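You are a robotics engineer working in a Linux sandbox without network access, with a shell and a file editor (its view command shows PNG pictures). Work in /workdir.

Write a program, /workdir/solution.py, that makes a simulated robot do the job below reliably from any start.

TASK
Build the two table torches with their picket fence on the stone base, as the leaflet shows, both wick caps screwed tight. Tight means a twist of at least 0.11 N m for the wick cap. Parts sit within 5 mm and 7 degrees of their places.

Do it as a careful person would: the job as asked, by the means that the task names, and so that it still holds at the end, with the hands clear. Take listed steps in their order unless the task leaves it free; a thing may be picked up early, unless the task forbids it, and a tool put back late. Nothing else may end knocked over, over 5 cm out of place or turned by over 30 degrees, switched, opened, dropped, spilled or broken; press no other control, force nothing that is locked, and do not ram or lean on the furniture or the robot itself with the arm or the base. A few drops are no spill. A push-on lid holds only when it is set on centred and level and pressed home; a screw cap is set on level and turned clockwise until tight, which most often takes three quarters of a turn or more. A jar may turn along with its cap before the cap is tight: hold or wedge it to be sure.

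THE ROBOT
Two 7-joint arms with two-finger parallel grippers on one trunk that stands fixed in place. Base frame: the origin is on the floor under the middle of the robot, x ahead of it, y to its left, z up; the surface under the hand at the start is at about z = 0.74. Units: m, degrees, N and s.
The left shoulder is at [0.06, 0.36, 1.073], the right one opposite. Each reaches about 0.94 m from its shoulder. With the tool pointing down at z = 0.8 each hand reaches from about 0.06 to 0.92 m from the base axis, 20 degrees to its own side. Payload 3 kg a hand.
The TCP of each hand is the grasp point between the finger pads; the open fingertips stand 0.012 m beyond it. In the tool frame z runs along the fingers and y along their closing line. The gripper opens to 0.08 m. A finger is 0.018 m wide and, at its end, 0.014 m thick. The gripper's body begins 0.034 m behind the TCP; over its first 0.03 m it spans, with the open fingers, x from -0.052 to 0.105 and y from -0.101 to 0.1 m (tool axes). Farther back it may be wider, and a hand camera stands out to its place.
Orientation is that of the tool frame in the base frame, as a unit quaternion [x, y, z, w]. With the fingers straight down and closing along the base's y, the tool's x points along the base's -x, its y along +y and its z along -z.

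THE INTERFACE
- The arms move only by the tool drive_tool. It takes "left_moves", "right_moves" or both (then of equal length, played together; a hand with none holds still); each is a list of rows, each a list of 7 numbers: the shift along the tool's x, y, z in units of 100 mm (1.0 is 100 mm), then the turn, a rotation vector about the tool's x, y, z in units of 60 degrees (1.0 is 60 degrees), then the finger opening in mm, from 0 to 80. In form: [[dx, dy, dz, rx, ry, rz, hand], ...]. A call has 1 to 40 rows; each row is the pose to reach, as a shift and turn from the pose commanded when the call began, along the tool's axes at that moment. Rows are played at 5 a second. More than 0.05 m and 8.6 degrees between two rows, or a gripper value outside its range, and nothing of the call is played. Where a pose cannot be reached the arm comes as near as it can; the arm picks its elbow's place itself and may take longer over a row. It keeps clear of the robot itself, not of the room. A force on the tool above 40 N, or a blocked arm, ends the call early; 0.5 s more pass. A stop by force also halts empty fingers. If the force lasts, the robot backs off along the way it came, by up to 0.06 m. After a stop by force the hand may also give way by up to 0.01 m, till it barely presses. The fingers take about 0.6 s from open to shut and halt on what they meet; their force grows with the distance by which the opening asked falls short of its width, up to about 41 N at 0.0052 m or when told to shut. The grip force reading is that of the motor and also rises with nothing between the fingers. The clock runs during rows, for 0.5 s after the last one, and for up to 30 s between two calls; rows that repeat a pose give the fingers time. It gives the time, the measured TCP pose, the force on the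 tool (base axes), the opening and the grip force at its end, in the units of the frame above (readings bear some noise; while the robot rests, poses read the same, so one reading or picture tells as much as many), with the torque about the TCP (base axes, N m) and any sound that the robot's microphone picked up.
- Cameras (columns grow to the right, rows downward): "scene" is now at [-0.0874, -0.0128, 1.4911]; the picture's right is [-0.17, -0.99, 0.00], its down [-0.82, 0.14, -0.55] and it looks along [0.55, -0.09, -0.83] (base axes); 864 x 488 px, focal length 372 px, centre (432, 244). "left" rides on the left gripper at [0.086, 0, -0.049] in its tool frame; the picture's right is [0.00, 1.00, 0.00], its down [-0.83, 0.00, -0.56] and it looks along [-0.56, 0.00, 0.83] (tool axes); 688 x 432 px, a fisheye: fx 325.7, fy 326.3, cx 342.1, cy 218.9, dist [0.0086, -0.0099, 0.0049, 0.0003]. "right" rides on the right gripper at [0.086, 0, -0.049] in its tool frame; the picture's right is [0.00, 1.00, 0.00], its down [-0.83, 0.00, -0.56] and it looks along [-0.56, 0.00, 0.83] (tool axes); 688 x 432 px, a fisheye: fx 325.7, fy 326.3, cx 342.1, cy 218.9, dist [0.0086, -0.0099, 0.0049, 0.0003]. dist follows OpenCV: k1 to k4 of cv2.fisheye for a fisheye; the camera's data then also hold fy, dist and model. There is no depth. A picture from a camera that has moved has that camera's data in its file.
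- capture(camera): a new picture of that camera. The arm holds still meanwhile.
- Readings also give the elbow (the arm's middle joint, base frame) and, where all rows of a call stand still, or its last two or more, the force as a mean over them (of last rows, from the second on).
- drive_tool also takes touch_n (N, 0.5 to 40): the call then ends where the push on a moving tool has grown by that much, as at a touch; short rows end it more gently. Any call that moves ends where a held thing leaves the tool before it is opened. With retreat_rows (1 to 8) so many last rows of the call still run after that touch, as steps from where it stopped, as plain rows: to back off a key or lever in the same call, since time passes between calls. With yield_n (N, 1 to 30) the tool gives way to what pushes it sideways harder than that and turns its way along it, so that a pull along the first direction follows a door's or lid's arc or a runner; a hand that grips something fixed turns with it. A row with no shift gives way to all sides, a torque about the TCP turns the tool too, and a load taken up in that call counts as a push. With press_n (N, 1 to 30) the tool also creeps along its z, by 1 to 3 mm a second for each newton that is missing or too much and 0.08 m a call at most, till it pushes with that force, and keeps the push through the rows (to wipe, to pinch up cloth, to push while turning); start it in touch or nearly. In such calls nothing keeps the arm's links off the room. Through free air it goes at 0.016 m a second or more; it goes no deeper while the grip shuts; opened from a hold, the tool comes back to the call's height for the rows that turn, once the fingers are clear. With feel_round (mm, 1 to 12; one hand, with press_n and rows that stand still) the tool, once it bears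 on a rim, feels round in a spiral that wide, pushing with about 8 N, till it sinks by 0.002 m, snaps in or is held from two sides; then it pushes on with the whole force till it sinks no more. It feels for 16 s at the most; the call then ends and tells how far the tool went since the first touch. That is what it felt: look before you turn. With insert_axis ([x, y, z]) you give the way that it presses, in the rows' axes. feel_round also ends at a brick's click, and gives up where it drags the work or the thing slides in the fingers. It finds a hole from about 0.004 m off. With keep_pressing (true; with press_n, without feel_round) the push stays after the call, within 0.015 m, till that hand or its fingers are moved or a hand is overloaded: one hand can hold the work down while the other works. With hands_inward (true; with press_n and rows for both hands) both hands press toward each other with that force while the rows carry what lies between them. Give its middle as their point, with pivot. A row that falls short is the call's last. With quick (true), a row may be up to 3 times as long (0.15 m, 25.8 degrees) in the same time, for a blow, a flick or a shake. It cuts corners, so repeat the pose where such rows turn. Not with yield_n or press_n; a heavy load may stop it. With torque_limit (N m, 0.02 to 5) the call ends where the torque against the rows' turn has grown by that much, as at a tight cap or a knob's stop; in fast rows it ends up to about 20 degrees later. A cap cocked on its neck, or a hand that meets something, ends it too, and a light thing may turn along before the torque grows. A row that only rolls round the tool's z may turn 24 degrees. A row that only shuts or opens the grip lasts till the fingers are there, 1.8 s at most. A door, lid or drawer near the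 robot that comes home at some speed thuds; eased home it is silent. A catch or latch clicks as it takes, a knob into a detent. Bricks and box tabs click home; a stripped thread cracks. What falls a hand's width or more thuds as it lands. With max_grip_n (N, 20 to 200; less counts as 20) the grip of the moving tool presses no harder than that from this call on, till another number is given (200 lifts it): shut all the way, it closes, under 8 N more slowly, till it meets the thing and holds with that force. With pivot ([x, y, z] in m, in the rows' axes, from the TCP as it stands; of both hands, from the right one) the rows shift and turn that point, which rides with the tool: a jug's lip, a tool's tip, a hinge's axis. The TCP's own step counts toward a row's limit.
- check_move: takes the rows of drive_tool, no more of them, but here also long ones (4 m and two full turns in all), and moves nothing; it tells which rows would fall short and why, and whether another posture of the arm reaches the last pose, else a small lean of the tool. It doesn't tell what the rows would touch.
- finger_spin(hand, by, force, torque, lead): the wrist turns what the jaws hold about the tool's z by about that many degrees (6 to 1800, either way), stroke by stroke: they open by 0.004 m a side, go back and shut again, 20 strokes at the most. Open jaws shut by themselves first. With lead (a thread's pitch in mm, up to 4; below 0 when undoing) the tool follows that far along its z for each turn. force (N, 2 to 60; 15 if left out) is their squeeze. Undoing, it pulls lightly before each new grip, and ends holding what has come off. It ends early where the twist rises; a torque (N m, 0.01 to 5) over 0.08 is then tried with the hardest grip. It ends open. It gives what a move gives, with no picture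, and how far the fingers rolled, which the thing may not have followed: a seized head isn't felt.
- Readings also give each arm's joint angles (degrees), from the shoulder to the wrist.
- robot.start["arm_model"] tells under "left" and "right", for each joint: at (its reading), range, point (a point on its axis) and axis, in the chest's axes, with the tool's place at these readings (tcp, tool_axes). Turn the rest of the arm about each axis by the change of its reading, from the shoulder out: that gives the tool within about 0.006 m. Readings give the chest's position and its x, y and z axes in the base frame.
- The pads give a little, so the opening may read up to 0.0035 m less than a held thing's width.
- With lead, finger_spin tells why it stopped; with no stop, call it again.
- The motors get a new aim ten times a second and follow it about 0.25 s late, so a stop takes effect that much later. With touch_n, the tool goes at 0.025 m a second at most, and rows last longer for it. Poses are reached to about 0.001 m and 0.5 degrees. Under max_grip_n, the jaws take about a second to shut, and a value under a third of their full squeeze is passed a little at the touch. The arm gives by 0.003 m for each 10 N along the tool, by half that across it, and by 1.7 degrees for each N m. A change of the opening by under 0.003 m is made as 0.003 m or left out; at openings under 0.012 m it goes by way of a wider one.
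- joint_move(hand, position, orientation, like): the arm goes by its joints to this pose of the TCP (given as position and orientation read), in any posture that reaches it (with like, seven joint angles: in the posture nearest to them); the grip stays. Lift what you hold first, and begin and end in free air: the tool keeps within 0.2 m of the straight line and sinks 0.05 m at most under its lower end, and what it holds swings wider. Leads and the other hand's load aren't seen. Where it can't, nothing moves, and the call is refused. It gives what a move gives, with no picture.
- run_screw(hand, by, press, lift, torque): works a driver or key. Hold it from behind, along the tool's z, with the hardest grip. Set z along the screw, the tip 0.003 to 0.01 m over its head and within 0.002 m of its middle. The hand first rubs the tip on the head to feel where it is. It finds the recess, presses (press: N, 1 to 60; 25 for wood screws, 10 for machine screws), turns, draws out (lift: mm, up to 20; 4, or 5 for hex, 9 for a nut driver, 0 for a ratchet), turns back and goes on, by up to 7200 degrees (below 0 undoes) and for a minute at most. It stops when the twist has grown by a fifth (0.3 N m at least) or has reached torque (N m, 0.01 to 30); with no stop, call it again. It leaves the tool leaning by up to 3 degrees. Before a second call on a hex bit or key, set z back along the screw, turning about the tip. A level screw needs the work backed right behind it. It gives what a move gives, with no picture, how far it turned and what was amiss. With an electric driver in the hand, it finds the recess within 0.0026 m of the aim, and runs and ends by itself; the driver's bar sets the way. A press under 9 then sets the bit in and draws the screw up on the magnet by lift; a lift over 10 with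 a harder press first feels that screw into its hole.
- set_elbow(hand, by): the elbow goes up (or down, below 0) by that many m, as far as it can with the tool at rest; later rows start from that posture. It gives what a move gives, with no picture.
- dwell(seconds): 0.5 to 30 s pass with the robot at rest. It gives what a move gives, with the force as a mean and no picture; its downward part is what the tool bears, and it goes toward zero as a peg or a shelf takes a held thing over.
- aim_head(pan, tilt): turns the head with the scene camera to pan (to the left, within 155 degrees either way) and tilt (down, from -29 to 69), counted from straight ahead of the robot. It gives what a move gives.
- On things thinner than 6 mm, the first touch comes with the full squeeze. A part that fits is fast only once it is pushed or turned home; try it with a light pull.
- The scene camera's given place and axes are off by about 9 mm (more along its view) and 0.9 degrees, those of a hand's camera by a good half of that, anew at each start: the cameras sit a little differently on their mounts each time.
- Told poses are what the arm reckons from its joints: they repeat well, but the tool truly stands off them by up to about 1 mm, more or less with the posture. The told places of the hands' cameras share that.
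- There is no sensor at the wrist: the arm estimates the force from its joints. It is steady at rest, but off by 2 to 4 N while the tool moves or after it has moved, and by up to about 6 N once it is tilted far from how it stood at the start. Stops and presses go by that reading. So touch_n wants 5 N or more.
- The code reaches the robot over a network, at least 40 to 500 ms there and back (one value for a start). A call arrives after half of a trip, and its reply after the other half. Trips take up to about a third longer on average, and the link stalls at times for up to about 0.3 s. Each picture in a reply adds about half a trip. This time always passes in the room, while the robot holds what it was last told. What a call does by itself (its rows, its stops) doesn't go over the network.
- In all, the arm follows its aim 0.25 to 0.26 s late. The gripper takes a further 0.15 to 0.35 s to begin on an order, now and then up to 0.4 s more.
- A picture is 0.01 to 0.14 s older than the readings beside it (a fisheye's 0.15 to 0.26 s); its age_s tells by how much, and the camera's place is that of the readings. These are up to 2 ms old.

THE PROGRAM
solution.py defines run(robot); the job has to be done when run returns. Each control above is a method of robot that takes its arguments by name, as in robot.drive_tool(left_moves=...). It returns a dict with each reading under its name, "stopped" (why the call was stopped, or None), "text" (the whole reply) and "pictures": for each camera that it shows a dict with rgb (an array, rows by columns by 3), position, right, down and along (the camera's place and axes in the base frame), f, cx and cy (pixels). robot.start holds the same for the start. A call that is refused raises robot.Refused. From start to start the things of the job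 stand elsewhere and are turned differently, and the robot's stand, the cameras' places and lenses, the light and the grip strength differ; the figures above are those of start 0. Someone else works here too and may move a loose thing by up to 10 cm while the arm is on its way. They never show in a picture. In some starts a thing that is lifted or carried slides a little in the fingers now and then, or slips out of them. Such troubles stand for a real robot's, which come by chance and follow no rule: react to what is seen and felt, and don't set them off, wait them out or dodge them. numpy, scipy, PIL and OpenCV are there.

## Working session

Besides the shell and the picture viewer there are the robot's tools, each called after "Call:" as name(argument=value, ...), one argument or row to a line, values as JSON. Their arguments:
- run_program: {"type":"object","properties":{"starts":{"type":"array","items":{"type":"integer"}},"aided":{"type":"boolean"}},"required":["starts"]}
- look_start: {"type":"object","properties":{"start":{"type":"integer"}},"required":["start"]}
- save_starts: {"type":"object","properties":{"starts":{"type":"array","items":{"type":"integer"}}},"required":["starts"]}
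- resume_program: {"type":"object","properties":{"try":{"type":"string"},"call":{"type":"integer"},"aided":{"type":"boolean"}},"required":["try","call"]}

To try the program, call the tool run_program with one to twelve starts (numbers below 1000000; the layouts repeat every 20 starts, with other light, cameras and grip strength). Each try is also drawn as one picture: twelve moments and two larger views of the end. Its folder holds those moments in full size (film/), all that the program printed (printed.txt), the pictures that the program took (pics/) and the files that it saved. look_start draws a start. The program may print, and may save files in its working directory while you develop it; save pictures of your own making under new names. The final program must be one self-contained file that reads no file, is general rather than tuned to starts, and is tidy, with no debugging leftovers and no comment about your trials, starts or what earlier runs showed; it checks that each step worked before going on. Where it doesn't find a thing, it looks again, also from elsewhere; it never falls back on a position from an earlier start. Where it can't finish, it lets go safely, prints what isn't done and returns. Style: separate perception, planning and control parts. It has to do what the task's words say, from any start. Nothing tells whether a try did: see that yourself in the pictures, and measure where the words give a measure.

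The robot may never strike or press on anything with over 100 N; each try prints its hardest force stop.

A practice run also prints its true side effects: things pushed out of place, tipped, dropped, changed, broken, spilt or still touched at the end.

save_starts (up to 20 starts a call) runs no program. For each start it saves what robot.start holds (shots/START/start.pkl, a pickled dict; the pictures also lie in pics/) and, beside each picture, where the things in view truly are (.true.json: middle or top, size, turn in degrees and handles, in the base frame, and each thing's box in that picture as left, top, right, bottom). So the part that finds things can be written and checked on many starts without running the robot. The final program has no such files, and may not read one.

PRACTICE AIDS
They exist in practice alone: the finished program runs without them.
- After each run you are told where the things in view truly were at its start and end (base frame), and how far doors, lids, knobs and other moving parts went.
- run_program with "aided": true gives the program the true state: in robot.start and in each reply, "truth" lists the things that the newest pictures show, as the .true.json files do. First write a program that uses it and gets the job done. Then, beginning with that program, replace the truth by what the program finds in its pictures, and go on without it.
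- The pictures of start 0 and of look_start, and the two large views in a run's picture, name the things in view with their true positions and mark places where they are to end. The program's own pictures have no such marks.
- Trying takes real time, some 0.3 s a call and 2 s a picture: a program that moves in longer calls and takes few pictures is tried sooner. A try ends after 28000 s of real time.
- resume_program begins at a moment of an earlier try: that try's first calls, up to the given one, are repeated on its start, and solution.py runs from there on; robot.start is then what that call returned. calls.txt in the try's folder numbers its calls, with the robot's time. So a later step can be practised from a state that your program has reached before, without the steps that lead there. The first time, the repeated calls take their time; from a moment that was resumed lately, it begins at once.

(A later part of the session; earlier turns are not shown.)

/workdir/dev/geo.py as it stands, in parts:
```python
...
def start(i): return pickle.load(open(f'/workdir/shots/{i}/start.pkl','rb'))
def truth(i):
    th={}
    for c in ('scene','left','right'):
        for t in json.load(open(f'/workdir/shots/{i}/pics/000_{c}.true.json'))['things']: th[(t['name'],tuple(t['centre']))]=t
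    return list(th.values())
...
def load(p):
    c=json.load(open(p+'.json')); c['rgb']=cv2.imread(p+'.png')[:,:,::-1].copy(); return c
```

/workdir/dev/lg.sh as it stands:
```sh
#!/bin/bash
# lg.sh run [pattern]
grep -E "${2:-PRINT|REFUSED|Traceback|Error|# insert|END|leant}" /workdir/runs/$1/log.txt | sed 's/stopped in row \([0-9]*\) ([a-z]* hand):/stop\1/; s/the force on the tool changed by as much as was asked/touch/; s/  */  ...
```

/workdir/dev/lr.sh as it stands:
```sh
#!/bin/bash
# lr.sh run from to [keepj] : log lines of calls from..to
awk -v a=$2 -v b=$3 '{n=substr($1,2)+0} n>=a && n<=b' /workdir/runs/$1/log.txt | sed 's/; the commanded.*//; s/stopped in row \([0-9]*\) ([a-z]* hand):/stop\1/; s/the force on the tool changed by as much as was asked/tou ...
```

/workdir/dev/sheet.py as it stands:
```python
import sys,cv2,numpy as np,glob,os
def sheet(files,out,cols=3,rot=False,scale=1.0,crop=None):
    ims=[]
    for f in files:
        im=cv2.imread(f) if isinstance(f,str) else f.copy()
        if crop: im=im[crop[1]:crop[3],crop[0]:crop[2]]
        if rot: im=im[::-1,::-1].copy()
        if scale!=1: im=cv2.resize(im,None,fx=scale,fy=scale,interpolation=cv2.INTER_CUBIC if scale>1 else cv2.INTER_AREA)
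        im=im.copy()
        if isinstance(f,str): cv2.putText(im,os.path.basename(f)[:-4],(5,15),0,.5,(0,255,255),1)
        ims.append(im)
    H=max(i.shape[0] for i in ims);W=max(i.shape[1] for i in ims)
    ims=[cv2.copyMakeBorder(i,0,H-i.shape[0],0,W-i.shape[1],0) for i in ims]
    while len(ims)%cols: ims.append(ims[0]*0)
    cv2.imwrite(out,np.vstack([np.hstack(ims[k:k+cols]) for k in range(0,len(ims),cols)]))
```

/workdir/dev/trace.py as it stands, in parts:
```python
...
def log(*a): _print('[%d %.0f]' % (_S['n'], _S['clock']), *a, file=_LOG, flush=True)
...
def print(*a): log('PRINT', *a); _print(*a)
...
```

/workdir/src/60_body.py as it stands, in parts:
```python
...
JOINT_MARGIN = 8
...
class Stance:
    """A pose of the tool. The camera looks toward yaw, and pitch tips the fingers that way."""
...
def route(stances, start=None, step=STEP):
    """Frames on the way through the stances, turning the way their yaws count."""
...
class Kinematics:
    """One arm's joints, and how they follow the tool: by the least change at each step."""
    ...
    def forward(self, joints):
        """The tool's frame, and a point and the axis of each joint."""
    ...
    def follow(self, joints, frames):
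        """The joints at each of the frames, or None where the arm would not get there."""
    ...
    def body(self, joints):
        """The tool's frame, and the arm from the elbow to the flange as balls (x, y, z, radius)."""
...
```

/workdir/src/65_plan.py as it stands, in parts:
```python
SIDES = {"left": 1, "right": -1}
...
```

```bash
cd /workdir; dev/lg.sh 022_start204 'PRINT|REFUSED|Traceback|# [rwfl]|END' 200 | tail -n +12 | sed 's/; the commanded.*//'
```

```text
[119 261] # way_to_seat l basket at [-10. 17.] l0 y0 p0 sk0 o75 -> [ 0. -7.] l0 y0 p0 z0.936 cost 0.49 via 000 cpu 1.1
[124 272] # lowest_carry 1.051 cpu 0.1
[137 297] # way_to_seat r canister at [ 7. -25.] l0 y0 p0 sk0 o64 -> [-0. 7.] l0 y0 p0 z0.966 cost 0.38 via 000 cpu 2.6
[142 309] # lowest_carry 1.036 cpu 0.1
[156 337] # way_to_seat r canister at [ 15. -37.] l0 y165 p0 sk0 o64 -> [ 0. -7.] l0 y45 p0 z0.965 cost 1.30 via 100 cpu 1.9
[162 353] # lowest_carry 1.035 cpu 0.1
[164 357] PRINT Trying to fit the right canister: stop6 the held thing left the tool
[191 398] # find_parts ['cap -13,-28', 'cap -11,-34', 'canister lean 90 hd 67 z 0 11,-42'] cpu 9.1
[191 398] # ready ('canister', 'r canister at [ 11. -42.] l90 y-113 p12 sk0 o56 -> [ 12. -35.] l90 y-113 p12 z0.761 cost 3.73 via 100') cpu 30.9
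[196 442] # lowest_carry 1.055 cpu 0.1
[201 462] PRINT Trying to fit the right canister: stop12 the held thing left the tool
[233 525] # find_parts ['cap -11,-34', 'cap -13,-28', 'canister lean 90 hd 64 z 0 12,-37'] cpu 8.7
[233 525] # ready ('canister', 'r canister at [ 12. -37.] l90 y78 p0 sk15 o62 -> [ 12. -33.] l90 y63 p0 z0.761 cost 3.23 via 100') cpu 29.5
[238 567] # lowest_carry 1.011 cpu 0.1
[247 597] # ready ('canister', 'r canister at [ 12. -33.] l90 y63 p24 sk0 o56 -> [ 10. -25.] l5 y-75 p-61 z0.785 cost 4.85 via 100') cpu 9.9
[252 618] # lowest_carry 0.990 cpu 0.4
[261 651] # way_to_seat r canister at [ 10. -25.] l0 y0 p0 sk0 o64 -> [ 0. -7.] l0 y0 p0 z0.965 cost 0.38 via 000 cpu 11.0
[266 661] # lowest_carry 1.035 cpu 0.0
[279 686] # way_to_seat r cap at [-11. -34.] l0 y60 p0 sk0 o54 -> [-0. 7.] l0 y0 p0 z0.991 cost 0.64 via 000 cpu 1.9
[284 699] # lowest_carry 1.016 cpu 0.0
[287 708] PRINT Trying to fit the left cap: stop9 the held thing left the tool
[314 746] # find_parts ['cap -13,-28', 'cap lean 123 hd 43 z 0 -12,-6'] cpu 12.1
[314 746] # ready ('cap', 'r cap at [-12. -6.] l123 y43 p24 sk0 o46 -> [ 4. -27.] l45 y-60 p-54 z0.769 cost 5.22 via 100') cpu 6.3
[319 777] # lowest_carry 1.055 cpu 0.5
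[322 789] PRINT Trying to fit the left cap: stop15 the arm was blocked (forearm on something outside)
[354 851] # find_parts ['cap -13,-28', 'cap lean 123 hd 44 z 0 -12,-6'] cpu 11.2
[354 851] # ready ('cap', 'r cap at [-12. -6.] l123 y44 p24 sk0 o46 -> [ 3. -32.] l45 y75 p-54 z0.769 cost 5.19 via 001') cpu 9.1
[359 884] # lowest_carry 0.929 cpu 0.2
[368 911] # way_to_seat r cap at [-13. -28.] l0 y0 p0 sk0 o54 -> [0. 7.] l0 y15 p0 z0.991 cost 0.45 via 000 cpu 1.7
[373 923] # lowest_carry 1.016 cpu 0.0
[423 1129] # way_to_seat r cap at [ 3. -32.] l0 y75 p0 sk0 o54 -> [ 0. -7.] l0 y30 p0 z0.991 cost 0.98 via 100 cpu 1.0
[428 1142] # lowest_carry 1.016 cpu 0.0
[456 1184] PRINT Trying to fit the right cap: the cap is not seen on its seat.
[483 1222] # find_parts ['cap lean 123 hd -58 z 0 5,-34'] cpu 11.4
[483 1222] # ready ('cap', 'r cap at [ 5. -34.] l123 y-73 p24 sk15 o48 -> [ 5. -29.] l45 y-30 p-54 z0.769 cost 6.25 via 000') cpu 11.0
[488 1258] # lowest_carry 0.959 cpu 0.2
[497 1286] # way_to_seat r cap at [ 5. -29.] l0 y30 p0 sk0 o54 -> [ 0. -7.] l0 y15 p0 z0.991 cost 0.68 via 000 cpu 0.7
[499 1290] PRINT Trying to fit the right cap: the cap is no longer where it was.
[524 1326] # find_parts ['cap lean 123 hd 99 z 0 2,-25'] cpu 11.6
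[524 1326] # ready ('cap', 'r cap at [ 2. -25.] l123 y98 p24 sk0 o46 -> [ -1. -26.] l45 y-15 p-54 z0.769 cost 5.33 via 000') cpu 7.2
[529 1360] # lowest_carry 0.899 cpu 0.3
[537 1387] # way_to_seat r cap at [ -1. -26.] l0 y0 p0 sk0 o54 -> [ 0. -7.] l0 y0 p0 z0.991 cost 0.40 via 000 cpu 0.7
[539 1390] PRINT Trying to fit the right cap: the cap is no longer where it was.
[565 1427] # find_parts ['cap lean 123 hd -11 z 0 -3,-25'] cpu 10.9
[565 1427] # ready ('cap', 'r cap at [ -3. -25.] l123 y4 p24 sk15 o48 -> [ -6. -27.] l45 y15 p-54 z0.769 cost 5.02 via 000') cpu 7.3
[570 1457] # lowest_carry 0.869 cpu 0.1
[574 1468] PRINT Trying to fit the right cap: stop15 the held thing left the tool
[601 1507] # find_parts ['cap lean 83 hd -136 z -7 -13,-27'] cpu 10.0
[601 1507] # ready ('cap', 'r cap at [-13. -27.] l83 y223 p24 sk0 o46 -> [ -3. -31.] l5 y0 p-54 z0.769 cost 5.83 via 100') cpu 10.7
[604 1538] PRINT Trying to fit the right cap: the cap is no longer where it was.
[632 1582] # find_parts ['cap lean 90 hd -93 z 36 29,-32'] cpu 10.0
[632 1582] # ready ('cap', None) cpu 0.1
[632 1582] # ready ('cap', None) cpu 0.1
[632 1582] PRINT Trying to fit the right cap: there is no clear way for the cap.
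[656 1627] # find_parts [] cpu 10.4
[676 1669] # find_parts ['cap lean 116 hd 16 z -0 -14,-28'] cpu 17.0
[676 1669] # ready ('cap', 'r cap at [-14. -28.] l116 y31 p24 sk15 o48 -> [ -3. -28.] l38 y30 p-54 z0.769 cost 5.10 via 000') cpu 6.0
[681 1706] # lowest_carry 0.854 cpu 0.1
[685 1716] PRINT Trying to fit the right cap: stop12 the arm was blocked (forearm on something outside)
[715 1767] # find_parts ['cap lean 118 hd 46 z -1 -14,-28'] cpu 10.7
[715 1767] # ready ('cap', 'r cap at [-14. -28.] l118 y45 p24 sk0 o46 -> [ -4. -27.] l40 y0 p-54 z0.769 cost 4.72 via 000') cpu 5.5
[720 1796] # lowest_carry 0.794 cpu 0.0
[728 1816] # way_to_seat r cap at [ -4. -27.] l0 y0 p0 sk0 o54 -> [ 0. -7.] l0 y0 p0 z0.991 cost 0.39 via 000 cpu 0.7
[733 1827] # lowest_carry 1.016 cpu 0.0
[788 1999] PRINT Both torches are built and their caps are tight.
[788 1999] END cpu 355
```

```bash
cd /workdir; cat dev/show.py | head -40; cd dev; python3 show.py 022_start210 169 174 176 224
```

```text
# show.py run n n n ... : pictures of call n with the fits made after them
from lib import *
def mounts(run):
    F=json.load(open(run+'/fits.json')); M=[f['mount'] for f in F if any(f['mount'])]; k=len(M)//2
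    if os.path.exists(run+'/mount.json'): M,k=json.load(open(run+'/mount.json')),1
    return dict(left=np.array(M[k-1]),right=np.array(M[2*k-1])),F
def getview(run,n,M):
    C=[int(l.split('[')[1].split()[0]) for l in open(run+'/log.txt') if '  capture' in l]; p=sorted((q for q in glob.glob(f'{run}/pics/*.png') if '/000_' not in q),key=lambda q:int(q.split('/')[-1].split('_')[0]))[C.index(n)]; v=vload(p); h=p[:-4].split('_')[-1]
    if h!='scene':
        import re; p=[l for l in open(run+'/log.txt') if l[0]=='[' and int(l[1:].split()[0])<n and re.match(r'\S+ \S+ +%s \w+( T)? p='%h[0],l)][-1]
        v.tool[:3,3]=np.array(re.search(r'p=\[([^]]*)\]',p)[1].split(),float)/1000; v.told[:3,3]=apply(v.tool,HAND_CAMERA); v.hiders=[(fingers_shape(round(float(re.search(r'w=(\S+)',p)[1])/1000,3)),v.tool)]
    v.correct(M.get(h,np.zeros(6)))
    return v
if __name__=='__main__':
    run=glob.glob('/workdir/runs/'+sys.argv[1])[0]; M,F=mounts(run); ims=[]; full='full' in sys.argv; only=[a for a in sys.argv[2:] if a in SH]
    for n in [int(a) for a in sys.argv[2:] if a.isdigit()]:
        v=getview(run,n,M); m=min(f['n'] for f in F if f['n']>=n)
        it=[(SH[f['name']],np.array(f['frame'])) for f in F if f['n']==m and (not only or f['name'] in only) and not (f['held'] and m!=n)]
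        im=draw(v,it,1) if full else draw(v,it,2,(500,600)); cv2.putText(im,str(n),(5,20),0,.7,(255,255,255),2); ims.append(im)
    sheet(ims,'/workdir/view/a.png',cols=2 if full else 3)
```

View /workdir/view/a.png

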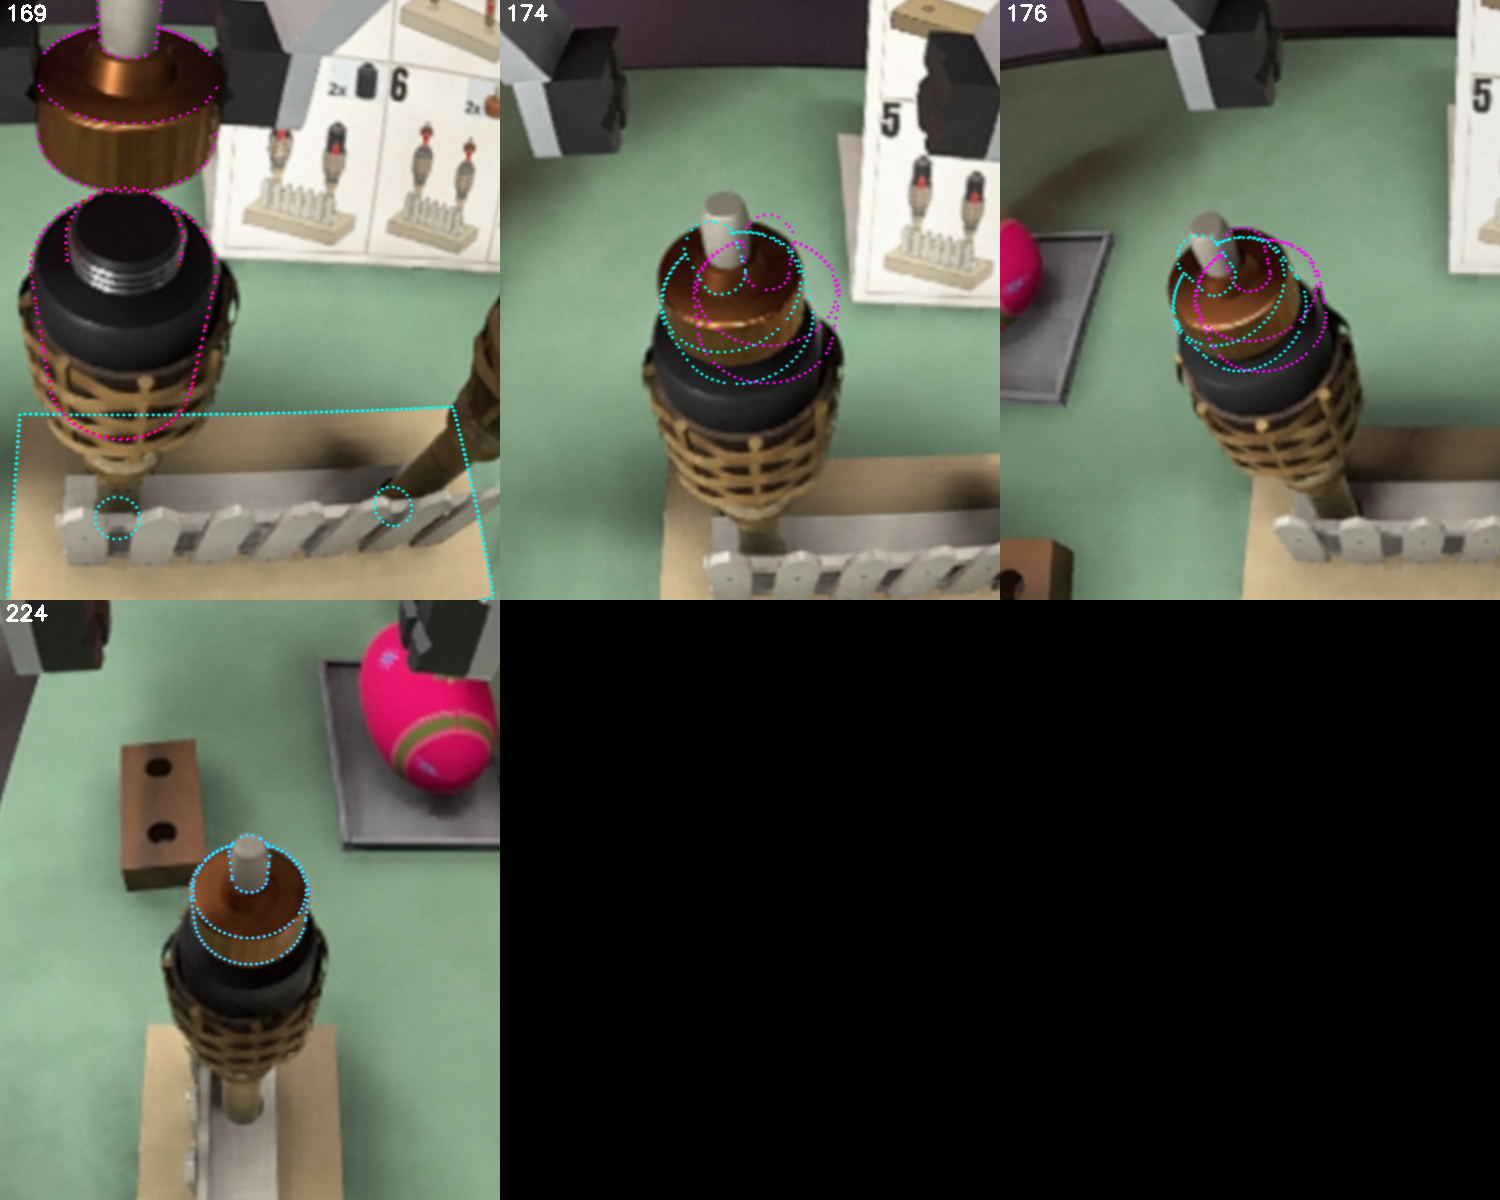

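```bash
cd /workdir; W=200 dev/lr.sh 022_start204 423 456 | grep -v "stone\|fit canister\|capture"; echo; W=260 dev/lr.sh 022_start204 488 499 j | grep -v capture
```

```text
[423 1129] l joint p=[ 549.5 372.4 1079.3] yaw 0.2 pit -0.1 w=57.4 F=[-0.6, 1.1, 1.0] 
[423 1129] # way_to_seat r cap at [ 3. -32.] l0 y75 p0 sk0 o54 -> [ 0. -7.] l0 y30 p0 z0.991 cost 0.98 via 100 cpu 1.0
[424 1134] r drive p=[ 625.8 -292.9 859.9] yaw 75.0 pit 0.1 w=53.9 F=[1.9, -1.3, -0.6] 
[425 1134] fit cap n1 sup 0.35 at [ 625.8 -299.4 740. ] lean 0.0 yaw 134.1 by [-3.9 5.3 0. ] [0. 0. 0.] 
[425 1134] fit cap n1 sup 0.53 at [ 624.5 -307.7 740. ] lean 0.0 yaw 134.1 by [-9. 12. 0.] [0. 0. 0.] 
[426 1140] r drive T p=[ 624.7 -308. 758.1] yaw 75.0 pit 0.1 w=53.9 F=[0.4, -1.8, 0.3] 
[427 1140] fit cap n1 sup 0.54 at [ 624.6 -303. 740. ] lean 0.0 yaw 134.1 by [ 3.3 -3.3 0. ] [0. 0. 0.] 
[427 1140] fit cap n1 sup 0.54 at [ 624.6 -302.9 740. ] lean 0.0 yaw 134.1 by [ 3.4 -3.4 0. ] [0. 0. 0.] 
[428 1142] r drive T p=[ 624.5 -302.8 758.3] yaw 75.0 pit 0.1 w=53.9 F=[-0.1, -2.1, -0.2] 
[428 1142] # lowest_carry 1.016 cpu 0.0
[429 1145] r drive p=[ 624.5 -302.8 758.2] yaw 75.0 pit 0.1 w=31.0 F=[-0.1, -2.1, -0.3] 
[430 1149] r drive p=[ 624.2 -301.6 1016.7] yaw 75.0 pit 0.1 w=31.0 F=[0.4, -2.3, -1.5] 
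[431 1152] r drive p=[ 600.6 -41.3 1015.2] yaw 30.0 pit -0.1 w=31.0 F=[1.4, -1.5, -0.2] 
[432 1154] r drive p=[ 620.9 -74.5 1020. ] yaw 29.9 pit 0.3 w=31.0 F=[0.1, -1.4, -1.5] 
[434 1155] r drive p=[ 601.2 -39.8 1020. ] yaw 29.9 pit 0.3 w=31.0 F=[1.7, -2.6, 0.0] 
[435 1155] fit cap HELD n2 sup 0.58 at [ 601.6 -39.4 1002.1] lean 1.1 yaw 89.0 by [-1.1 0.1 -0.3] [ 0.1 1.3 -0. ] 
[435 1155] fit cap HELD n2 sup 0.63 at [ 599. -40.5 1002.8] lean 5.2 yaw 89.1 by [ 0.5 0.4 -0.9] [-0.3 5.3 0. ] 
[436 1157] r drive p=[ 599.7 -40.1 1000.2] yaw 29.8 pit 1.1 w=31.0 F=[0.3, -2.0, 0.1] 
[437 1160] r drive T p=[600.8 -40.4 993.5] yaw 29.8 pit 1.8 w=31.0 F=[0.3, -1.7, 1.3]  stop10 touch
[438 1162] r drive p=[ 600. -40.5 1018.8] yaw 29.8 pit 1.3 w=31.0 F=[-0.2, -0.9, -0.8] 
[439 1163] r drive p=[ 619.4 -75.1 1019.5] yaw 29.9 pit 1.3 w=31.0 F=[0.6, -1.1, -0.9] 
[441 1165] r drive p=[ 600.2 -40.7 1019. ] yaw 29.9 pit 1.3 w=31.0 F=[0.7, -1.5, -0.2] 
[442 1165] fit cap HELD n2 sup 0.64 at [ 601. -40.3 1001.2] lean 0.3 yaw 89.0 by [-0.2 -0.1 -0.1] [ 0.1 0.1 -0. ] 
[442 1165] fit cap HELD n2 sup 0.63 at [ 598.3 -41.3 1001.8] lean 4.2 yaw 89.0 by [ 1.5 0.2 -0.7] [-0.3 4.2 0. ] 
[443 1166] r drive p=[599.5 -40.4 999.8] yaw 29.8 pit 1.9 w=31.0 F=[1.7, -1.9, 0.1] 
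[444 1169] r drive T p=[600. -39.9 993.2] yaw 29.8 pit 1.5 w=31.0 F=[0.9, -1.9, 1.7]  stop10 touch
[445 1171] r drive p=[ 599.9 -40.2 1018.6] yaw 29.8 pit 1.1 w=31.0 F=[0.5, -2.8, -1.0] 
[446 1173] r drive p=[ 619. -74.4 1019.3] yaw 29.8 pit 1.5 w=31.0 F=[0.1, -0.2, -1.2] 
[448 1174] r drive p=[ 599.7 -40.9 1019.7] yaw 29.8 pit 1.5 w=31.0 F=[1.1, -2.5, -0.4] 
[449 1174] fit cap HELD n2 sup 0.60 at [ 600.4 -40.3 1001.9] lean 0.3 yaw 88.8 by [ 0.1 0.3 -0. ] [ 0.1 0. -0. ] 
[449 1174] fit cap HELD n2 sup 0.61 at [ 600.2 -40.6 1002. ] lean 0.6 yaw 88.8 by [ 0.3 0.1 -0.1] [ 0.2 0.4 -0. ] 
[450 1176] r drive p=[601. -40.4 999.9] yaw 29.8 pit 1.8 w=31.0 F=[1.4, -0.7, -0.2] 
[451 1179] r drive T p=[602. -40.2 992.9] yaw 29.8 pit 1.4 w=31.0 F=[1.1, -1.2, 1.1]  stop10 touch
[451 1179] # insert ('cap', 'foot-seat 1.5') cpu 1.0
[452 1180] r drive p=[601.4 -40.9 992.6] yaw 29.8 pit 1.4 w=54.0 F=[1.5, -1.4, -0.8] 
[453 1182] r drive p=[ 601.6 -40.5 1037.5] yaw 29.8 pit 1.4 w=54.0 F=[1.5, -2.7, -1.3]  heard: thud
[454 1182] fit cap n1 sup 0.22 at [602. -41. 972.8] lean 0.3 yaw 88.9 by [-1.3 0.1 -0.7] [ 0.1 -0.3 -0. ] 
[454 1182] fit cap n1 sup 0.33 at [598.9 -40.6 961.6] lean 0.8 yaw 88.9 by [ -1. 3.1 -11.9] [ 0.6 0.5 -0. ] 
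[455 1184] r drive p=[ 621.2 -75.7 1057.4] yaw 29.8 pit 1.4 w=54.0 F=[0.9, -2.2, -0.8] 
[456 1184] fit cap n2 sup 0.19 at [602.5 -41.1 972.7] lean 0.3 yaw 88.9 by [-1.3 -0.4 -0.8] [ 0.1 -0.2 -0. ] 
[456 1184] fit cap n2 sup 0.44 at [599. -40.8 959.7] lean 7.4 yaw 89.1 by [ -1.1 3.1 -13.8] [ 4.4 6. -0. ] 
[456 1184] PRINT Trying to fit the right cap: the cap is not seen on its seat.

[488 1258] r drive T p=[ 655.2 -319.7 757.9] yaw -72.6 pit 24.1 w=48.0 F=[0.6, -0.8, 0.1] j=[17, 39, -10, 114, -38, 28, 116]
[488 1258] # lowest_carry 0.959 cpu 0.2
[489 1260] r drive p=[ 655.2 -319.7 757.9] yaw -72.6 pit 24.1 w=31.0 F=[0.7, -0.8, 0.1] j=[17, 39, -10, 114, -38, 28, 116]
[490 1263] r drive p=[ 655. -319.9 958.8] yaw -72.6 pit 24.1 w=31.0 F=[0.3, 0.0, -0.2] j=[25, 16, -16, 118, -27, 46, 100]
[491 1267] r drive p=[ 650.6 -269.1 959. ] yaw -29.9 pit -54.2 w=30.9 F=[-1.4, -4.7, -0.9] j=[-3, 48, 4, 65, 24, 114, 31]
[492 1275] r drive T p=[ 651.1 -269.8 775.8] yaw -30.4 pit -53.9 w=30.9 F=[-2.2, -4.9, -2.0] j=[-2, 65, 3, 63, 22, 100, 25]
[493 1277] r drive T p=[ 651.4 -269.4 766.2] yaw -29.6 pit -54.1 w=30.9 F=[-1.5, -4.2, -2.1] j=[-2, 67, 3, 60, 22, 101, 25]
[494 1279] r drive p=[ 651.4 -269.4 766.3] yaw -29.6 pit -54.1 w=47.9 F=[-1.5, -4.3, -2.0] j=[-2, 67, 3, 60, 22, 101, 25]
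[495 1281] r drive p=[ 651.1 -269.3 811.4] yaw -29.6 pit -54.1 w=47.9 F=[-2.8, -5.0, -2.5] j=[-2, 62, 3, 64, 22, 103, 26]
[496 1285] r drive p=[ 549.3 -328. 1080.4] yaw -0.2 pit -0.1 w=47.9 F=[1.7, -0.6, -1.4] j=[0, -10, 4, 129, 1, 62, 3]
[497 1286] r joint p=[ 549.9 -328.1 1080.2] yaw -0.3 pit 0.2 w=47.9 F=[1.9, -1.4, -0.8] j=[-24, -11, 26, 129, 6, 61, -1]
[497 1286] # way_to_seat r cap at [ 5. -29.] l0 y30 p0 sk0 o54 -> [ 0. -7.] l0 y15 p0 z0.991 cost 0.68 via 000 cpu 0.7
[498 1290] r drive p=[ 645.6 -263.1 859.1] yaw 30.3 pit -0.4 w=53.9 F=[0.4, -1.5, 0.1] j=[-16, 28, 25, 117, -19, 39, -8]
[499 1290] fit cap n1 sup 0.09 at [ 649.1 -262.5 740. ] lean 0.0 yaw 31.9 by [ 2.1 -0.9 0. ] [ 0. 0. -0.] 
[499 1290] fit cap n1 sup 0.34 at [ 625.6 -234.2 740. ] lean 0.0 yaw 31.9 by [-2.9 35.6 0. ] [ 0. 0. -0.] 
[499 1290] PRINT Trying to fit the right cap: the cap is no longer where it was.
```

```bash
cd /workdir; W=260 dev/lr.sh 022_start204 319 326 j | grep -v capture; echo;  W=260 dev/lr.sh 022_start204 681 690 j | grep -v capture; echo; W=200 dev/lr.sh 022_start203 1 400 j | grep -B6 "met something" | cut -c1-200; grep -h "leant" runs/022*/log.txt | wc -l;  grep -l "leant" runs/02*/log.txt
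```

```text
[319 777] r drive T p=[484.8 -20.8 758. ] yaw 46.0 pit 24.2 w=44.2 F=[1.9, -2.0, -0.2] j=[38, 36, -6, 136, -29, -18, 18]
[319 777] # lowest_carry 1.055 cpu 0.5
[320 780] r drive p=[485.5 -21. 758.4] yaw 45.9 pit 23.9 w=30.7 F=[2.2, -1.9, -0.6] j=[37, 36, -5, 135, -30, -17, 18]
[321 784] r drive p=[ 484.7 -21.1 1055.1] yaw 45.9 pit 23.9 w=30.7 F=[0.3, -1.4, -3.0] j=[-19, -15, 58, 138, 32, 30, -31]
[322 789] r drive p=[ 617.7 -198.6 1057.4] yaw -43.2 pit -41.7 w=30.7 F=[-0.5, -4.1, -1.6] j=[-35, 29, 49, 95, 14, 87, 53] the right forearm leant on something, up to 25 N stop15 the arm was blocked (forearm on something outside)
[322 789] PRINT Trying to fit the left cap: stop15 the arm was blocked (forearm on something outside)
[323 793] r drive p=[ 484.6 -21.3 1057.8] yaw 46.1 pit 24.1 w=30.7 F=[1.9, -0.8, -1.4] j=[-22, -17, 60, 137, 34, 31, -33]
[324 801] r drive T p=[484.8 -20.8 858. ] yaw 46.1 pit 24.1 w=30.7 F=[2.3, -0.3, 0.0] j=[15, 20, 16, 140, -42, -3, 24]
[325 808] r drive T p=[484.9 -21.4 758.4] yaw 46.1 pit 24.1 w=30.7 F=[1.5, -1.7, 0.0] j=[42, 37, -12, 134, -43, -18, 31] stop29 touch
[326 809] r drive p=[484.9 -21.4 758.4] yaw 46.1 pit 24.1 w=45.7 F=[1.5, -1.7, 0.1] j=[42, 37, -12, 134, -43, -18, 31]

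[681 1706] r drive T p=[ 466.3 -244.3 757.9] yaw 41.2 pit 23.9 w=49.0 F=[1.6, -1.8, 0.2] j=[26, 25, -4, 140, 129, 12, -146]
[681 1706] # lowest_carry 0.854 cpu 0.1
[682 1708] r drive p=[ 466.3 -244.3 757.9] yaw 41.2 pit 23.9 w=31.0 F=[1.6, -1.7, 0.2] j=[26, 25, -4, 140, 129, 12, -146]
[683 1710] r drive p=[ 466.3 -244.1 854.2] yaw 41.1 pit 24.2 w=31.0 F=[1.1, -1.1, -0.6] j=[20, 6, 4, 151, 96, 6, -111]
[684 1713] r drive p=[ 573.6 -246.3 853.1] yaw 29.9 pit -54.0 w=31.0 F=[-1.3, -2.5, -0.7] j=[33, 49, -21, 83, 0, 102, -19]
[685 1716] r drive T p=[ 580.3 -243.8 816. ] yaw 29.7 pit -52.4 w=31.0 F=[-1.7, -3.7, -1.9] j=[32, 53, -19, 82, 2, 98, -18] the right forearm leant on something, up to 52 N stop12 the arm was blocked (forearm on something outside)
[685 1716] PRINT Trying to fit the right cap: stop12 the arm was blocked (forearm on something outside)
[686 1720] r drive p=[ 465.5 -244.6 853.7] yaw 41.3 pit 23.4 w=31.0 F=[0.6, -2.1, -0.6] j=[19, 6, 6, 152, 92, 6, -108] the right forearm leant on something, up to 6 N
[687 1726] r drive T p=[ 465.6 -244.1 756. ] yaw 41.4 pit 23.7 w=31.0 F=[1.7, -1.3, -0.3] j=[24, 25, -3, 140, 130, 11, -148]
[688 1728] r drive p=[ 465.6 -244.1 756. ] yaw 41.4 pit 23.7 w=48.0 F=[1.8, -1.3, -0.1] j=[24, 25, -3, 140, 130, 11, -148]
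[689 1730] r drive p=[ 466.3 -244.2 801.2] yaw 41.4 pit 23.7 w=48.0 F=[0.8, -1.7, -0.6] j=[20, 17, 2, 144, 118, 8, -136]
[690 1731] r drive p=[ 466.3 -244.1 801.1] yaw 41.4 pit 23.7 w=48.0 F=[0.9, -1.7, -0.6] j=[20, 17, 2, 144, 118, 8, -136]

[116 256] # way_to_seat l basket at [-11. 20.] l0 y-45 p0 sk0 o75 -> [-0. 7.] l0 y0 p0 z0.936 cost 0.56 via 000 cpu 2.2
[117 269] l drive p=[394.5 180.2 895.4] yaw -45.0 pit 0.2 w=75.3 F=[0.9, 0.3, 1.5] j=[-5, -11, 36, 160, 13, 29, -26]
[118 269] capture left
[118 269] fit basket n1 sup 0.79 at [395.5 179.6 740. ] lean 0.0 yaw 0.0 by [ 0.7 -0.4 0. ] [0. 0. 0.] 
[118 269] fit basket n1 sup 0.78 at [395.5 179.6 740. ] lean 0.0 yaw 0.0 by [ 0.7 -0.4 0. ] [0. 0. 0.] 
[119 273] l drive T p=[396.1 179.2 840.4] yaw -45.0 pit -0.1 w=75.3 F=[-1.0, -0.7, 0.5] j=[-9, 3, 36, 159, -4, 19, -14] stop14 touch
[119 273] PRINT Trying to fit the left basket: the hand met something on its way to the basket.
16
runs/022_start204/log.txt
runs/022_start210/log.txt
```

```bash
cd /workdir/dev; cat lib.py; cat t_up.py; cat > t_elb.py <<'EOF'
from lib import *
import pickle
for s,js in ((4,[[-35,29,49,95,14,87,53],[32,53,-19,82,2,98,-18],[-24,-11,26,129,6,61,-1],[-2,67,3,60,22,101,25],[42,37,-12,134,-43,-18,31]]),(10,[[53,-19,-43,132,-18,68,12],[54,-10,-47,123,-4,84,11],[56,19,-40,141,-50,55,-33]])):
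    st=pickle.load(open(f'/workdir/shots/{s}/start.pkl','rb')); K=Kinematics(st,'right')
    for j in js:
        t,p,a=K.forward(np.array(j,float)); _,b=K.body(np.array(j,float))
        print(s,j,'tcp',t[:3,3].round(3),'elbow',p[3].round(3),'wrist',p[4].round(3),'ax3',a[3].round(2),'min y',(b[:,1]-b[:,3]).min().round(3),(b[:,1]-b[:,3]).argmin())
EOF
python3 t_elb.py; python3 - <<'EOF'
import json,glob
for f in sorted(glob.glob('/workdir/runs/021*/truth.json')):
    print([(t['name'].split()[-1],t.get('tilt')) for t in json.load(open(f)) if t['name'].split()[-1] in('cap','fence','basket','canister','cane')])
EOF
```

```text
import glob,json,os,sys,time,pickle
for _f in sorted(glob.glob('/workdir/src/*.py')): exec(compile(open(_f).read(),_f,'exec'))
np.set_printoptions(precision=4, suppress=True, linewidth=200)
from sheet import sheet
def pic(p):
    c=json.load(open(p[:-4]+'.json')); c['rgb']=cv2.imread(p)[:,:,::-1].copy(); return c
CAM=np.eye(4); CAM[:3,:3]=np.array([[0,1,0],[-.8276,0,-.5613],[-.5613,0,.8276]]).T; CAM[:3,3]=[.086,0,-.049]
def vload(p):
    v=View(pic(p)); v.name=p
    if 'scene' not in p: v.tool=v.told@np.linalg.inv(CAM)
    return v
def draw(view,items,scale=1,crop=None,hiders=()):
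    im=cv2.resize(view.rgb[:,:,::-1],None,fx=scale,fy=scale,interpolation=cv2.INTER_CUBIC); allp=[]
    for k,(shape,frame) in enumerate(items):
        px,_,_=edge_rows(shape,frame,view,hiders,frame); px=(px+.5)*scale-.5; allp.append(px)
        for x,y in px: cv2.circle(im,(int(x*16),int(y*16)),14 if scale>1 else 8,[(255,0,255),(255,255,0),(0,0,255)][k%3],-1,cv2.LINE_AA,4)
    if crop:
        P=np.concatenate(allp)
        if len(P)==0: P=np.zeros((1,2))
        c=((P.min(0)+P.max(0))/2).astype(int); im=cv2.getRectSubPix(im,crop,(float(c[0]),float(c[1])))
    return im[::-1,::-1].copy() if view.fisheye is not None else im
def things(run): 
    T={}
    for t in json.load(open(run+'/truth.json')): T.setdefault(t['name'].split()[-1],[]).append(t)
    return T
def hand_views(run,h): return [vload(p) for p in sorted(glob.glob(f'{run}/pics/*_{h}.png')) if '/000_' not in p]
def calibrated(run):
    T=things(run); c=np.array(T['stone'][0]['centre']); F=placed([c[0],c[1],TABLE]); out={}
    for h in ('left','right'):
        V=hand_views(run,h)
        f=fit_outline(STONE.shape,F,V,(.004,.004,.0005,.05,.05,1),mount_slack=(.004,.004,.005,.4,.4,.4))
        for v in V: v.correct(f.mount)
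        out[h]=V
    return T,out
def rectify(view,origin,ex,ey,xr,yr,res=0.0002,grid=0.01):
    X,Y=np.meshgrid(np.arange(xr[0],xr[1],res),np.arange(yr[1],yr[0],-res))
    im=cv2.remap(view.rgb[:,:,::-1].copy(),view.project(origin+X[...,None]*ex+Y[...,None]*ey).astype(np.float32),None,cv2.INTER_CUBIC)
    im=(255*(im/255.)**0.7).astype(np.uint8)
    for x in np.arange(np.ceil(xr[0]/grid)*grid,xr[1],grid):
        for y in np.arange(np.ceil(yr[0]/grid)*grid,yr[1],grid):
            p=(int(round((x-xr[0])/res)),int(round((yr[1]-y)/res))); cv2.drawMarker(im,p,(0,0,255) if abs(x)<1e-6 or abs(y)<1e-6 else (255,255,0),0,5,1)
    return im
RUNS=[r for r in sorted(glob.glob('/workdir/runs/013_*')) if os.path.exists(r+'/truth.json')]
KD={k.name:k for k in (STONE,*PARTS)}; SH={n:k.shape for n,k in KD.items()}
def true_frame(name,t):
    o=np.array(t['centre']); o[2]=t['foot_top_z'][0]; F=placed(o,t['yaw']+90 if name in('fence','stone','holder') else 0)
    return F@placed([.002,0,0]) if name=='fence' else F
# t_up.py seed starts : random fallen parts in synthetic worlds
from t_plan import *
rng=np.random.default_rng(int(sys.argv[1])); np.set_printoptions(precision=0)
def tell(p,c): g=p and p.grasp; return p and '%s y%d p%d sk%d -> l%.0f y%d p%d at %s c%.1f'%(g.hand[0],g.stance.yaw,g.stance.pitch,g.skew,lean_of(p.goal.frame),p.release.yaw,p.release.pitch,(p.release.place-c)[:2]*100,p.cost)
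def case(w,k,lean,near):
    c=w.stone.place; two=[t for t in w.loose if t.kind is k]; rng.shuffle(two); old=two[0]; order=list(PARTS); j=order.index(k); second=rng.random()<.5
    others=[w.stone]+[t for t in w.loose if order.index(t.kind)>j]+[Thing(q,w.seat(q,y)) for q in order[:j] for y in PARTS[q].values()]+[Thing(k,w.seat(k,HOLE_Y)) if second else two[1]]
    for _ in range(300):
        at=old.place[:2]+rng.uniform(.3,1)*near*(c[:2]-old.place[:2])+rng.normal(size=2)*.04
        th=Thing(k,nudge(np.radians([0,0,0,-lean,0,0]))); th=th.set_on(at,rng.uniform(-180,180))
        if w.apart(th.balls(),others).min()>.003 and cdist(th.balls()[:,:2],w.room[w.room[:,2]<.8,:2]).min()>.003 and th.middle[0]>c[0]-.18: break
    return th,others,-HOLE_Y if second else HOLE_Y
if __name__=='__main__':
 for i in map(int,sys.argv[2:]):
    w,pl=synth(i); c=w.stone.place
    for k,lean in ((CANE,90),(BASKET,76),(CANISTER,90),(CAP,123)):
      for near in (0,1):
        th,others,y=case(w,k,lean,near); t=time.time(); p=pl.ready(th,y,others)
        print(i,k.name,(th.middle-c)[:2]*100,round(th.heading),tell(p,c) or 'NONE %d %d'%(len(pl.grasps(th,others,MORE_PITCHES)),len(pl.grasps(th,[o for o in others if o not in w.loose],MORE_PITCHES))),'%.0fs'%(time.time()-t),flush=True)
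4 [-35, 29, 49, 95, 14, 87, 53] tcp [ 0.615 -0.2    1.055] elbow [ 0.26  -0.424  1.323] wrist [ 0.631 -0.325  1.242] ax3 [-0.16  0.92  0.37] min y -0.539 4
4 [32, 53, -19, 82, 2, 98, -18] tcp [ 0.576 -0.236  0.811] elbow [ 0.328 -0.224  1.201] wrist [ 0.661 -0.158  1.004] ax3 [-0.33  0.91 -0.26] min y -0.339 4
4 [-24, -11, 26, 129, 6, 61, -1] tcp [ 0.55  -0.332  1.076] elbow [ 0.086 -0.332  1.397] wrist [ 0.462 -0.331  1.283] ax3 [-0.03  1.   -0.08] min y -0.461 5
4 [-2, 67, 3, 60, 22, 101, 25] tcp [ 0.656 -0.272  0.769] elbow [ 0.383 -0.367  1.121] wrist [ 0.739 -0.364  0.956] ax3 [0.01 1.   0.05] min y -0.487 5
4 [42, 37, -12, 134, -43, -18, 31] tcp [ 0.478 -0.022  0.754] elbow [ 0.261 -0.202  1.277] wrist [ 0.408 -0.163  0.915] ax3 [-0.53  0.84 -0.13] min y -0.313 4
10 [53, -19, -43, 132, -18, 68, 12] tcp [ 0.512 -0.319  1.074] elbow [ 0.077 -0.43   1.391] wrist [ 0.443 -0.331  1.288] ax3 [-0.2   0.96  0.22] min y -0.548 4
10 [54, -10, -47, 123, -4, 84, 11] tcp [ 0.495 -0.317  1.075] elbow [ 0.109 -0.395  1.394] wrist [ 0.485 -0.334  1.3  ] ax3 [-0.13  0.98  0.13] min y -0.514 4
10 [56, 19, -40, 141, -50, 55, -33] tcp [ 0.485 -0.371  0.86 ] elbow [ 0.195 -0.255  1.351] wrist [ 0.437 -0.248  1.042] ax3 [-0.3   0.93 -0.21] min y -0.371 4
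[('fence', 0), ('cane', 0), ('basket', 0), ('canister', 0), ('cane', 90), ('basket', 0), ('canister', 90), ('cap', 123), ('cap', 0)]
[('fence', 0), ('cane', 0), ('basket', 0), ('canister', 0), ('cane', 0), ('basket', 0), ('canister', 0), ('cap', 0)]
[('fence', 0), ('cane', 0), ('basket', 0), ('canister', 0), ('cane', 0), ('basket', 76), ('canister', 0), ('cap', 0), ('cap', 123)]
[('fence', 0), ('cane', 0), ('basket', 0), ('canister', 90), ('cane', 0), ('basket', 0), ('canister', 0), ('cap', 123), ('cap', 0)]
[('fence', 0), ('cane', 0), ('basket', 0), ('canister', 0), ('cane', 0), ('basket', 0), ('canister', 90), ('cap', 0), ('cap', 0)]
```

View /workdir/runs/022_start204/film.png

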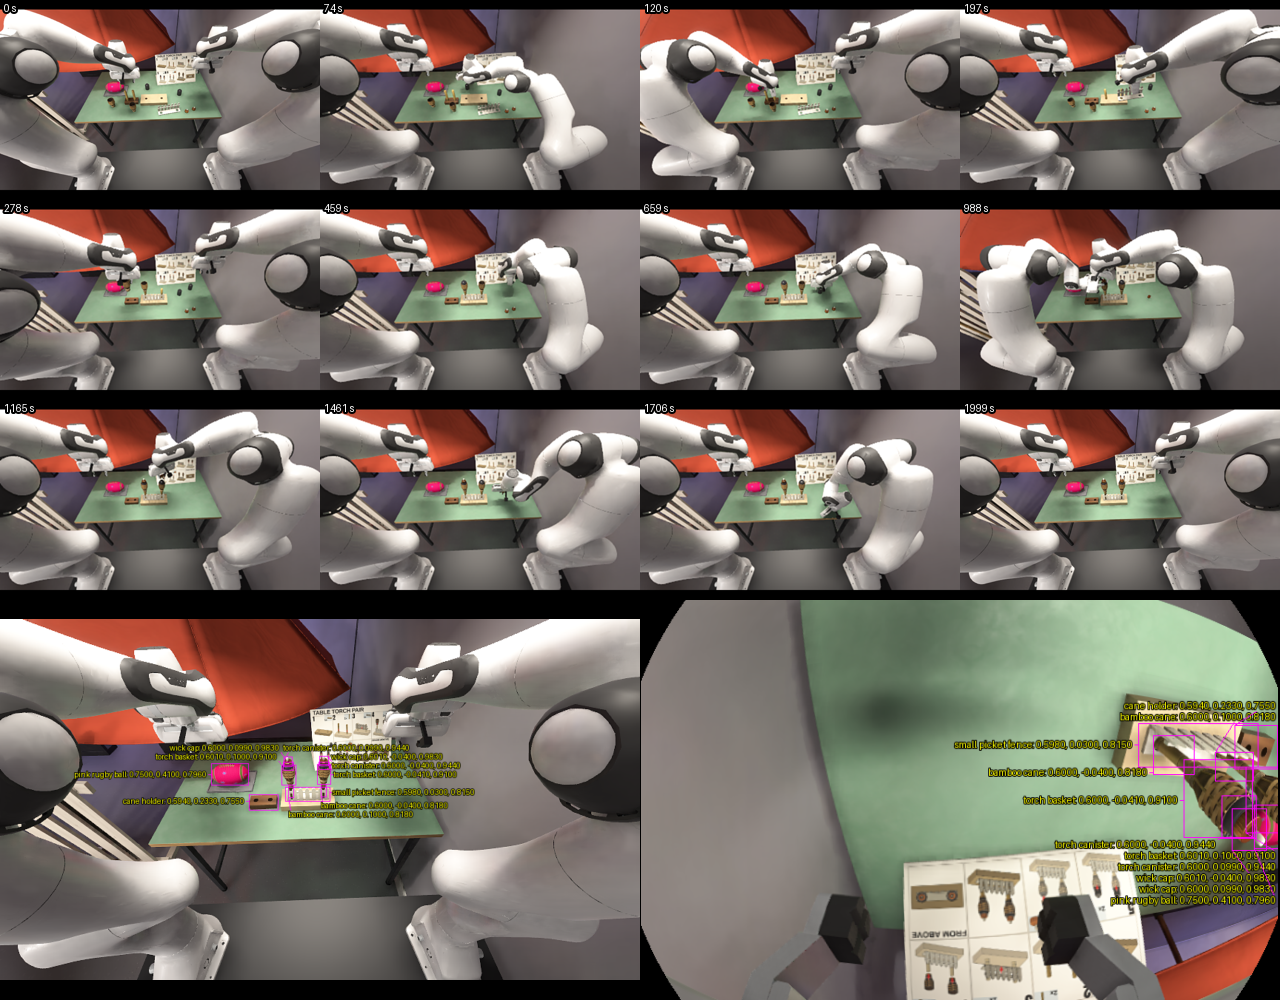

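```bash
cd /workdir/dev; cat > t_drift.py <<'EOF'
# t_drift.py run layout from to : predicted against real joints for straight moves
from lib import *
import re
run,s,a,b=sys.argv[1],int(sys.argv[2]),int(sys.argv[3]),int(sys.argv[4])
st=pickle.load(open(f'/workdir/shots/{s}/start.pkl','rb')); K={h[0]:Kinematics(st,h) for h in SIDES}; last={}
np.set_printoptions(precision=0)
for l in open(f'/workdir/runs/{run}/log.txt'):
    m=re.match(r'\[(\d+) \d+\] +([lr]) (\w+)( T)? p=\[([^]]*)\] yaw (\S+) pit (\S+) .* j=\[([^]]*)\]',l)
    if not m: continue
    n,h=int(m[1]),m[2]; S=Stance(np.array(m[5].split(),float)/1000,float(m[6]),float(m[7])); j=np.array(m[8].split(','),float)
    if h in last and a<=n<=b and m[3]=='drive':
        S0,j0=last[h]; JOINT_MARGIN=0; out=[]
        for step in (.047,.01):
            P=K[h].follow(j0.copy(),route([S0,S],step=step)); out.append(P and (P[-1]-j))
        print(n,h,m[4] or '',j.astype(int),'err',*out)
    last[h]=S,j
EOF
python3 t_drift.py 022_start204 4 314 326;python3 t_drift.py 022_start204 4 676 688; python3 t_drift.py 022_start210 10 336 348
```

```text
315 r  [ 22  18  10 142 -32  -3  20] err [-3.  1.  2. -1. -6.  0.  5.] [-0.  1.  0. -1. -1. -0.  1.]
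317 r  T [ 39  36  -6 136 -29 -18  18] err [ 1.  0. -3. -1. -4. -0.  5.] [ 0.  0. -1. -0. -2.  0.  2.]
319 r  T [ 38  36  -6 136 -29 -18  18] err [-0.  0. -0. -0. -0.  0. -0.] [-0.  0. -0. -0. -0.  0. -0.]
320 r  [ 37  36  -5 135 -30 -17  18] err [ 1.  0. -1.  0.  1.  0. -0.] [ 1.  0. -1.  0.  1.  0. -0.]
321 r  [-19 -15  58 138  32  30 -31] err [-11.  -6.   9.  -1.  10.   3.  -6.] [ 1.  0. -1. -0. -1. -0.  1.]
322 r  [-35  29  49  95  14  87  53] err [ 3.  1. -2. -3. -1.  3.  3.] [ 3.  1. -2. -3. -1.  3.  3.]
323 r  [-22 -17  60 137  34  31 -33] err [-1. -0.  1.  0.  2.  0. -1.] [-1. -0.  1.  0.  1.  0. -0.]
324 r  T [ 15  20  16 140 -42  -3  24] err [-15.   3.  12.  -4. -24.   5.  20.] [-1.  0. -0. -1. -4.  0.  4.]
325 r  T [ 42  37 -12 134 -43 -18  31] err [-0. -0. -0. -1. -0. -0.  1.] [-1. -0.  1.  0.  4. -0. -3.]
326 r  [ 42  37 -12 134 -43 -18  31] err [-0. -0. -0. -0.  0. -0.  0.] [-0. -0. -0. -0.  0. -0.  0.]
677 r  [  21    7    6  150  105    1 -108] err [-28.   1.  28.  -2.   3.  -4.  -6.] [-21.   1.  20.  -1.   1.  -2.  -4.]
679 r  T [  26   25   -4  140  129   12 -147] err [-2. -0.  1.  0.  1. -0. -1.] [ 1. -0. -1.  1. -0.  0.  1.]
681 r  T [  26   25   -4  140  129   12 -146] err [-1. -0. -0. -0. -1. -0. -0.] [-1. -0. -0. -0. -1. -0. -0.]
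682 r  [  26   25   -4  140  129   12 -146] err [-0. -0. -0. -0. -1. -0. -0.] [-0. -0. -0. -0. -1. -0. -0.]
683 r  [  20    6    4  151   96    6 -111] err [-2.  0.  3.  0. -1.  0.  0.] [-1.  0.  1.  0. -1.  0.  0.]
684 r  [ 33  49 -21  83   0 102 -19] err [-5. -1.  7.  0. -3.  0.  3.] [-5. -1.  7.  0. -3.  0.  3.]
685 r  T [ 32  53 -19  82   2  98 -18] err [ 0. -0. -1. -0. -0.  0. -0.] [ 0. -0. -1. -0. -0.  0. -0.]
686 r  [  19    6    6  152   92    6 -108] err [-6.  0.  6. -0. -0. -1.  0.] [-5.  0.  5. -0. -0. -0.  0.]
687 r  T [  24   25   -3  140  130   11 -148] err [-3.  0.  3. -1. -0. -0. -1.] [ 0.  0.  0. -0. -1.  1.  1.]
688 r  [  24   25   -3  140  130   11 -148] err [-0.  0.  1. -0. -1.  0.  0.] [-0.  0.  1. -0. -1.  0.  0.]
337 r  [  14   -3   -3  160   58   27 -126] err [-8. -0.  8.  0.  1.  0. -0.] [-9. -0.  9.  0.  1.  0. -0.]
339 r  T [  13   19    0  151   87   22 -155] err [ 1.  0. -0. -0. -0.  1.  0.] [ 1.  0.  0. -0. -0.  0.  0.]
341 r  T [  14   19    1  150   87   22 -154] err [-0.  0. -0.  1.  0.  0. -1.] [-0.  0. -0.  1.  0.  0. -1.]
342 r  [  14   19    1  151   87   22 -154] err [-0.  0. -0. -0.  0.  0. -0.] [-0.  0. -0. -0.  0.  0. -0.]
343 r  [  15    5   -1  157   70   24 -136] err [-0.  0. -0.  0. -0.  0. -0.] [-0.  0. -0.  0. -0.  0. -0.]
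344 r  [ 54  25 -37 140 -49  51 -30] err [-6. -1.  6. -0. -3.  2.  1.] [-6. -1.  5. -0. -3.  2.  1.]
345 r  T [ 55  28 -38 140 -48  49 -30] err [-2. -1.  2. -0. -1.  0.  0.] [-2. -1.  2. -0. -1.  0.  0.]
346 r  [ 54  28 -38 140 -48  49 -30] err [ 1. -0.  0. -0.  0. -0. -1.] [ 1. -0.  0. -0.  0. -0. -1.]
347 r  [ 56  19 -40 141 -50  55 -33] err [ 1.  0. -0.  0.  0. -0.  0.] [ 1.  0. -0.  0.  0. -0.  0.]
348 r  [ 53 -19 -43 132 -18  68  12] err [-3.  0.  1. -0.  5. -1. -3.] [-3.  0.  1. -0.  5. -1. -3.]
```

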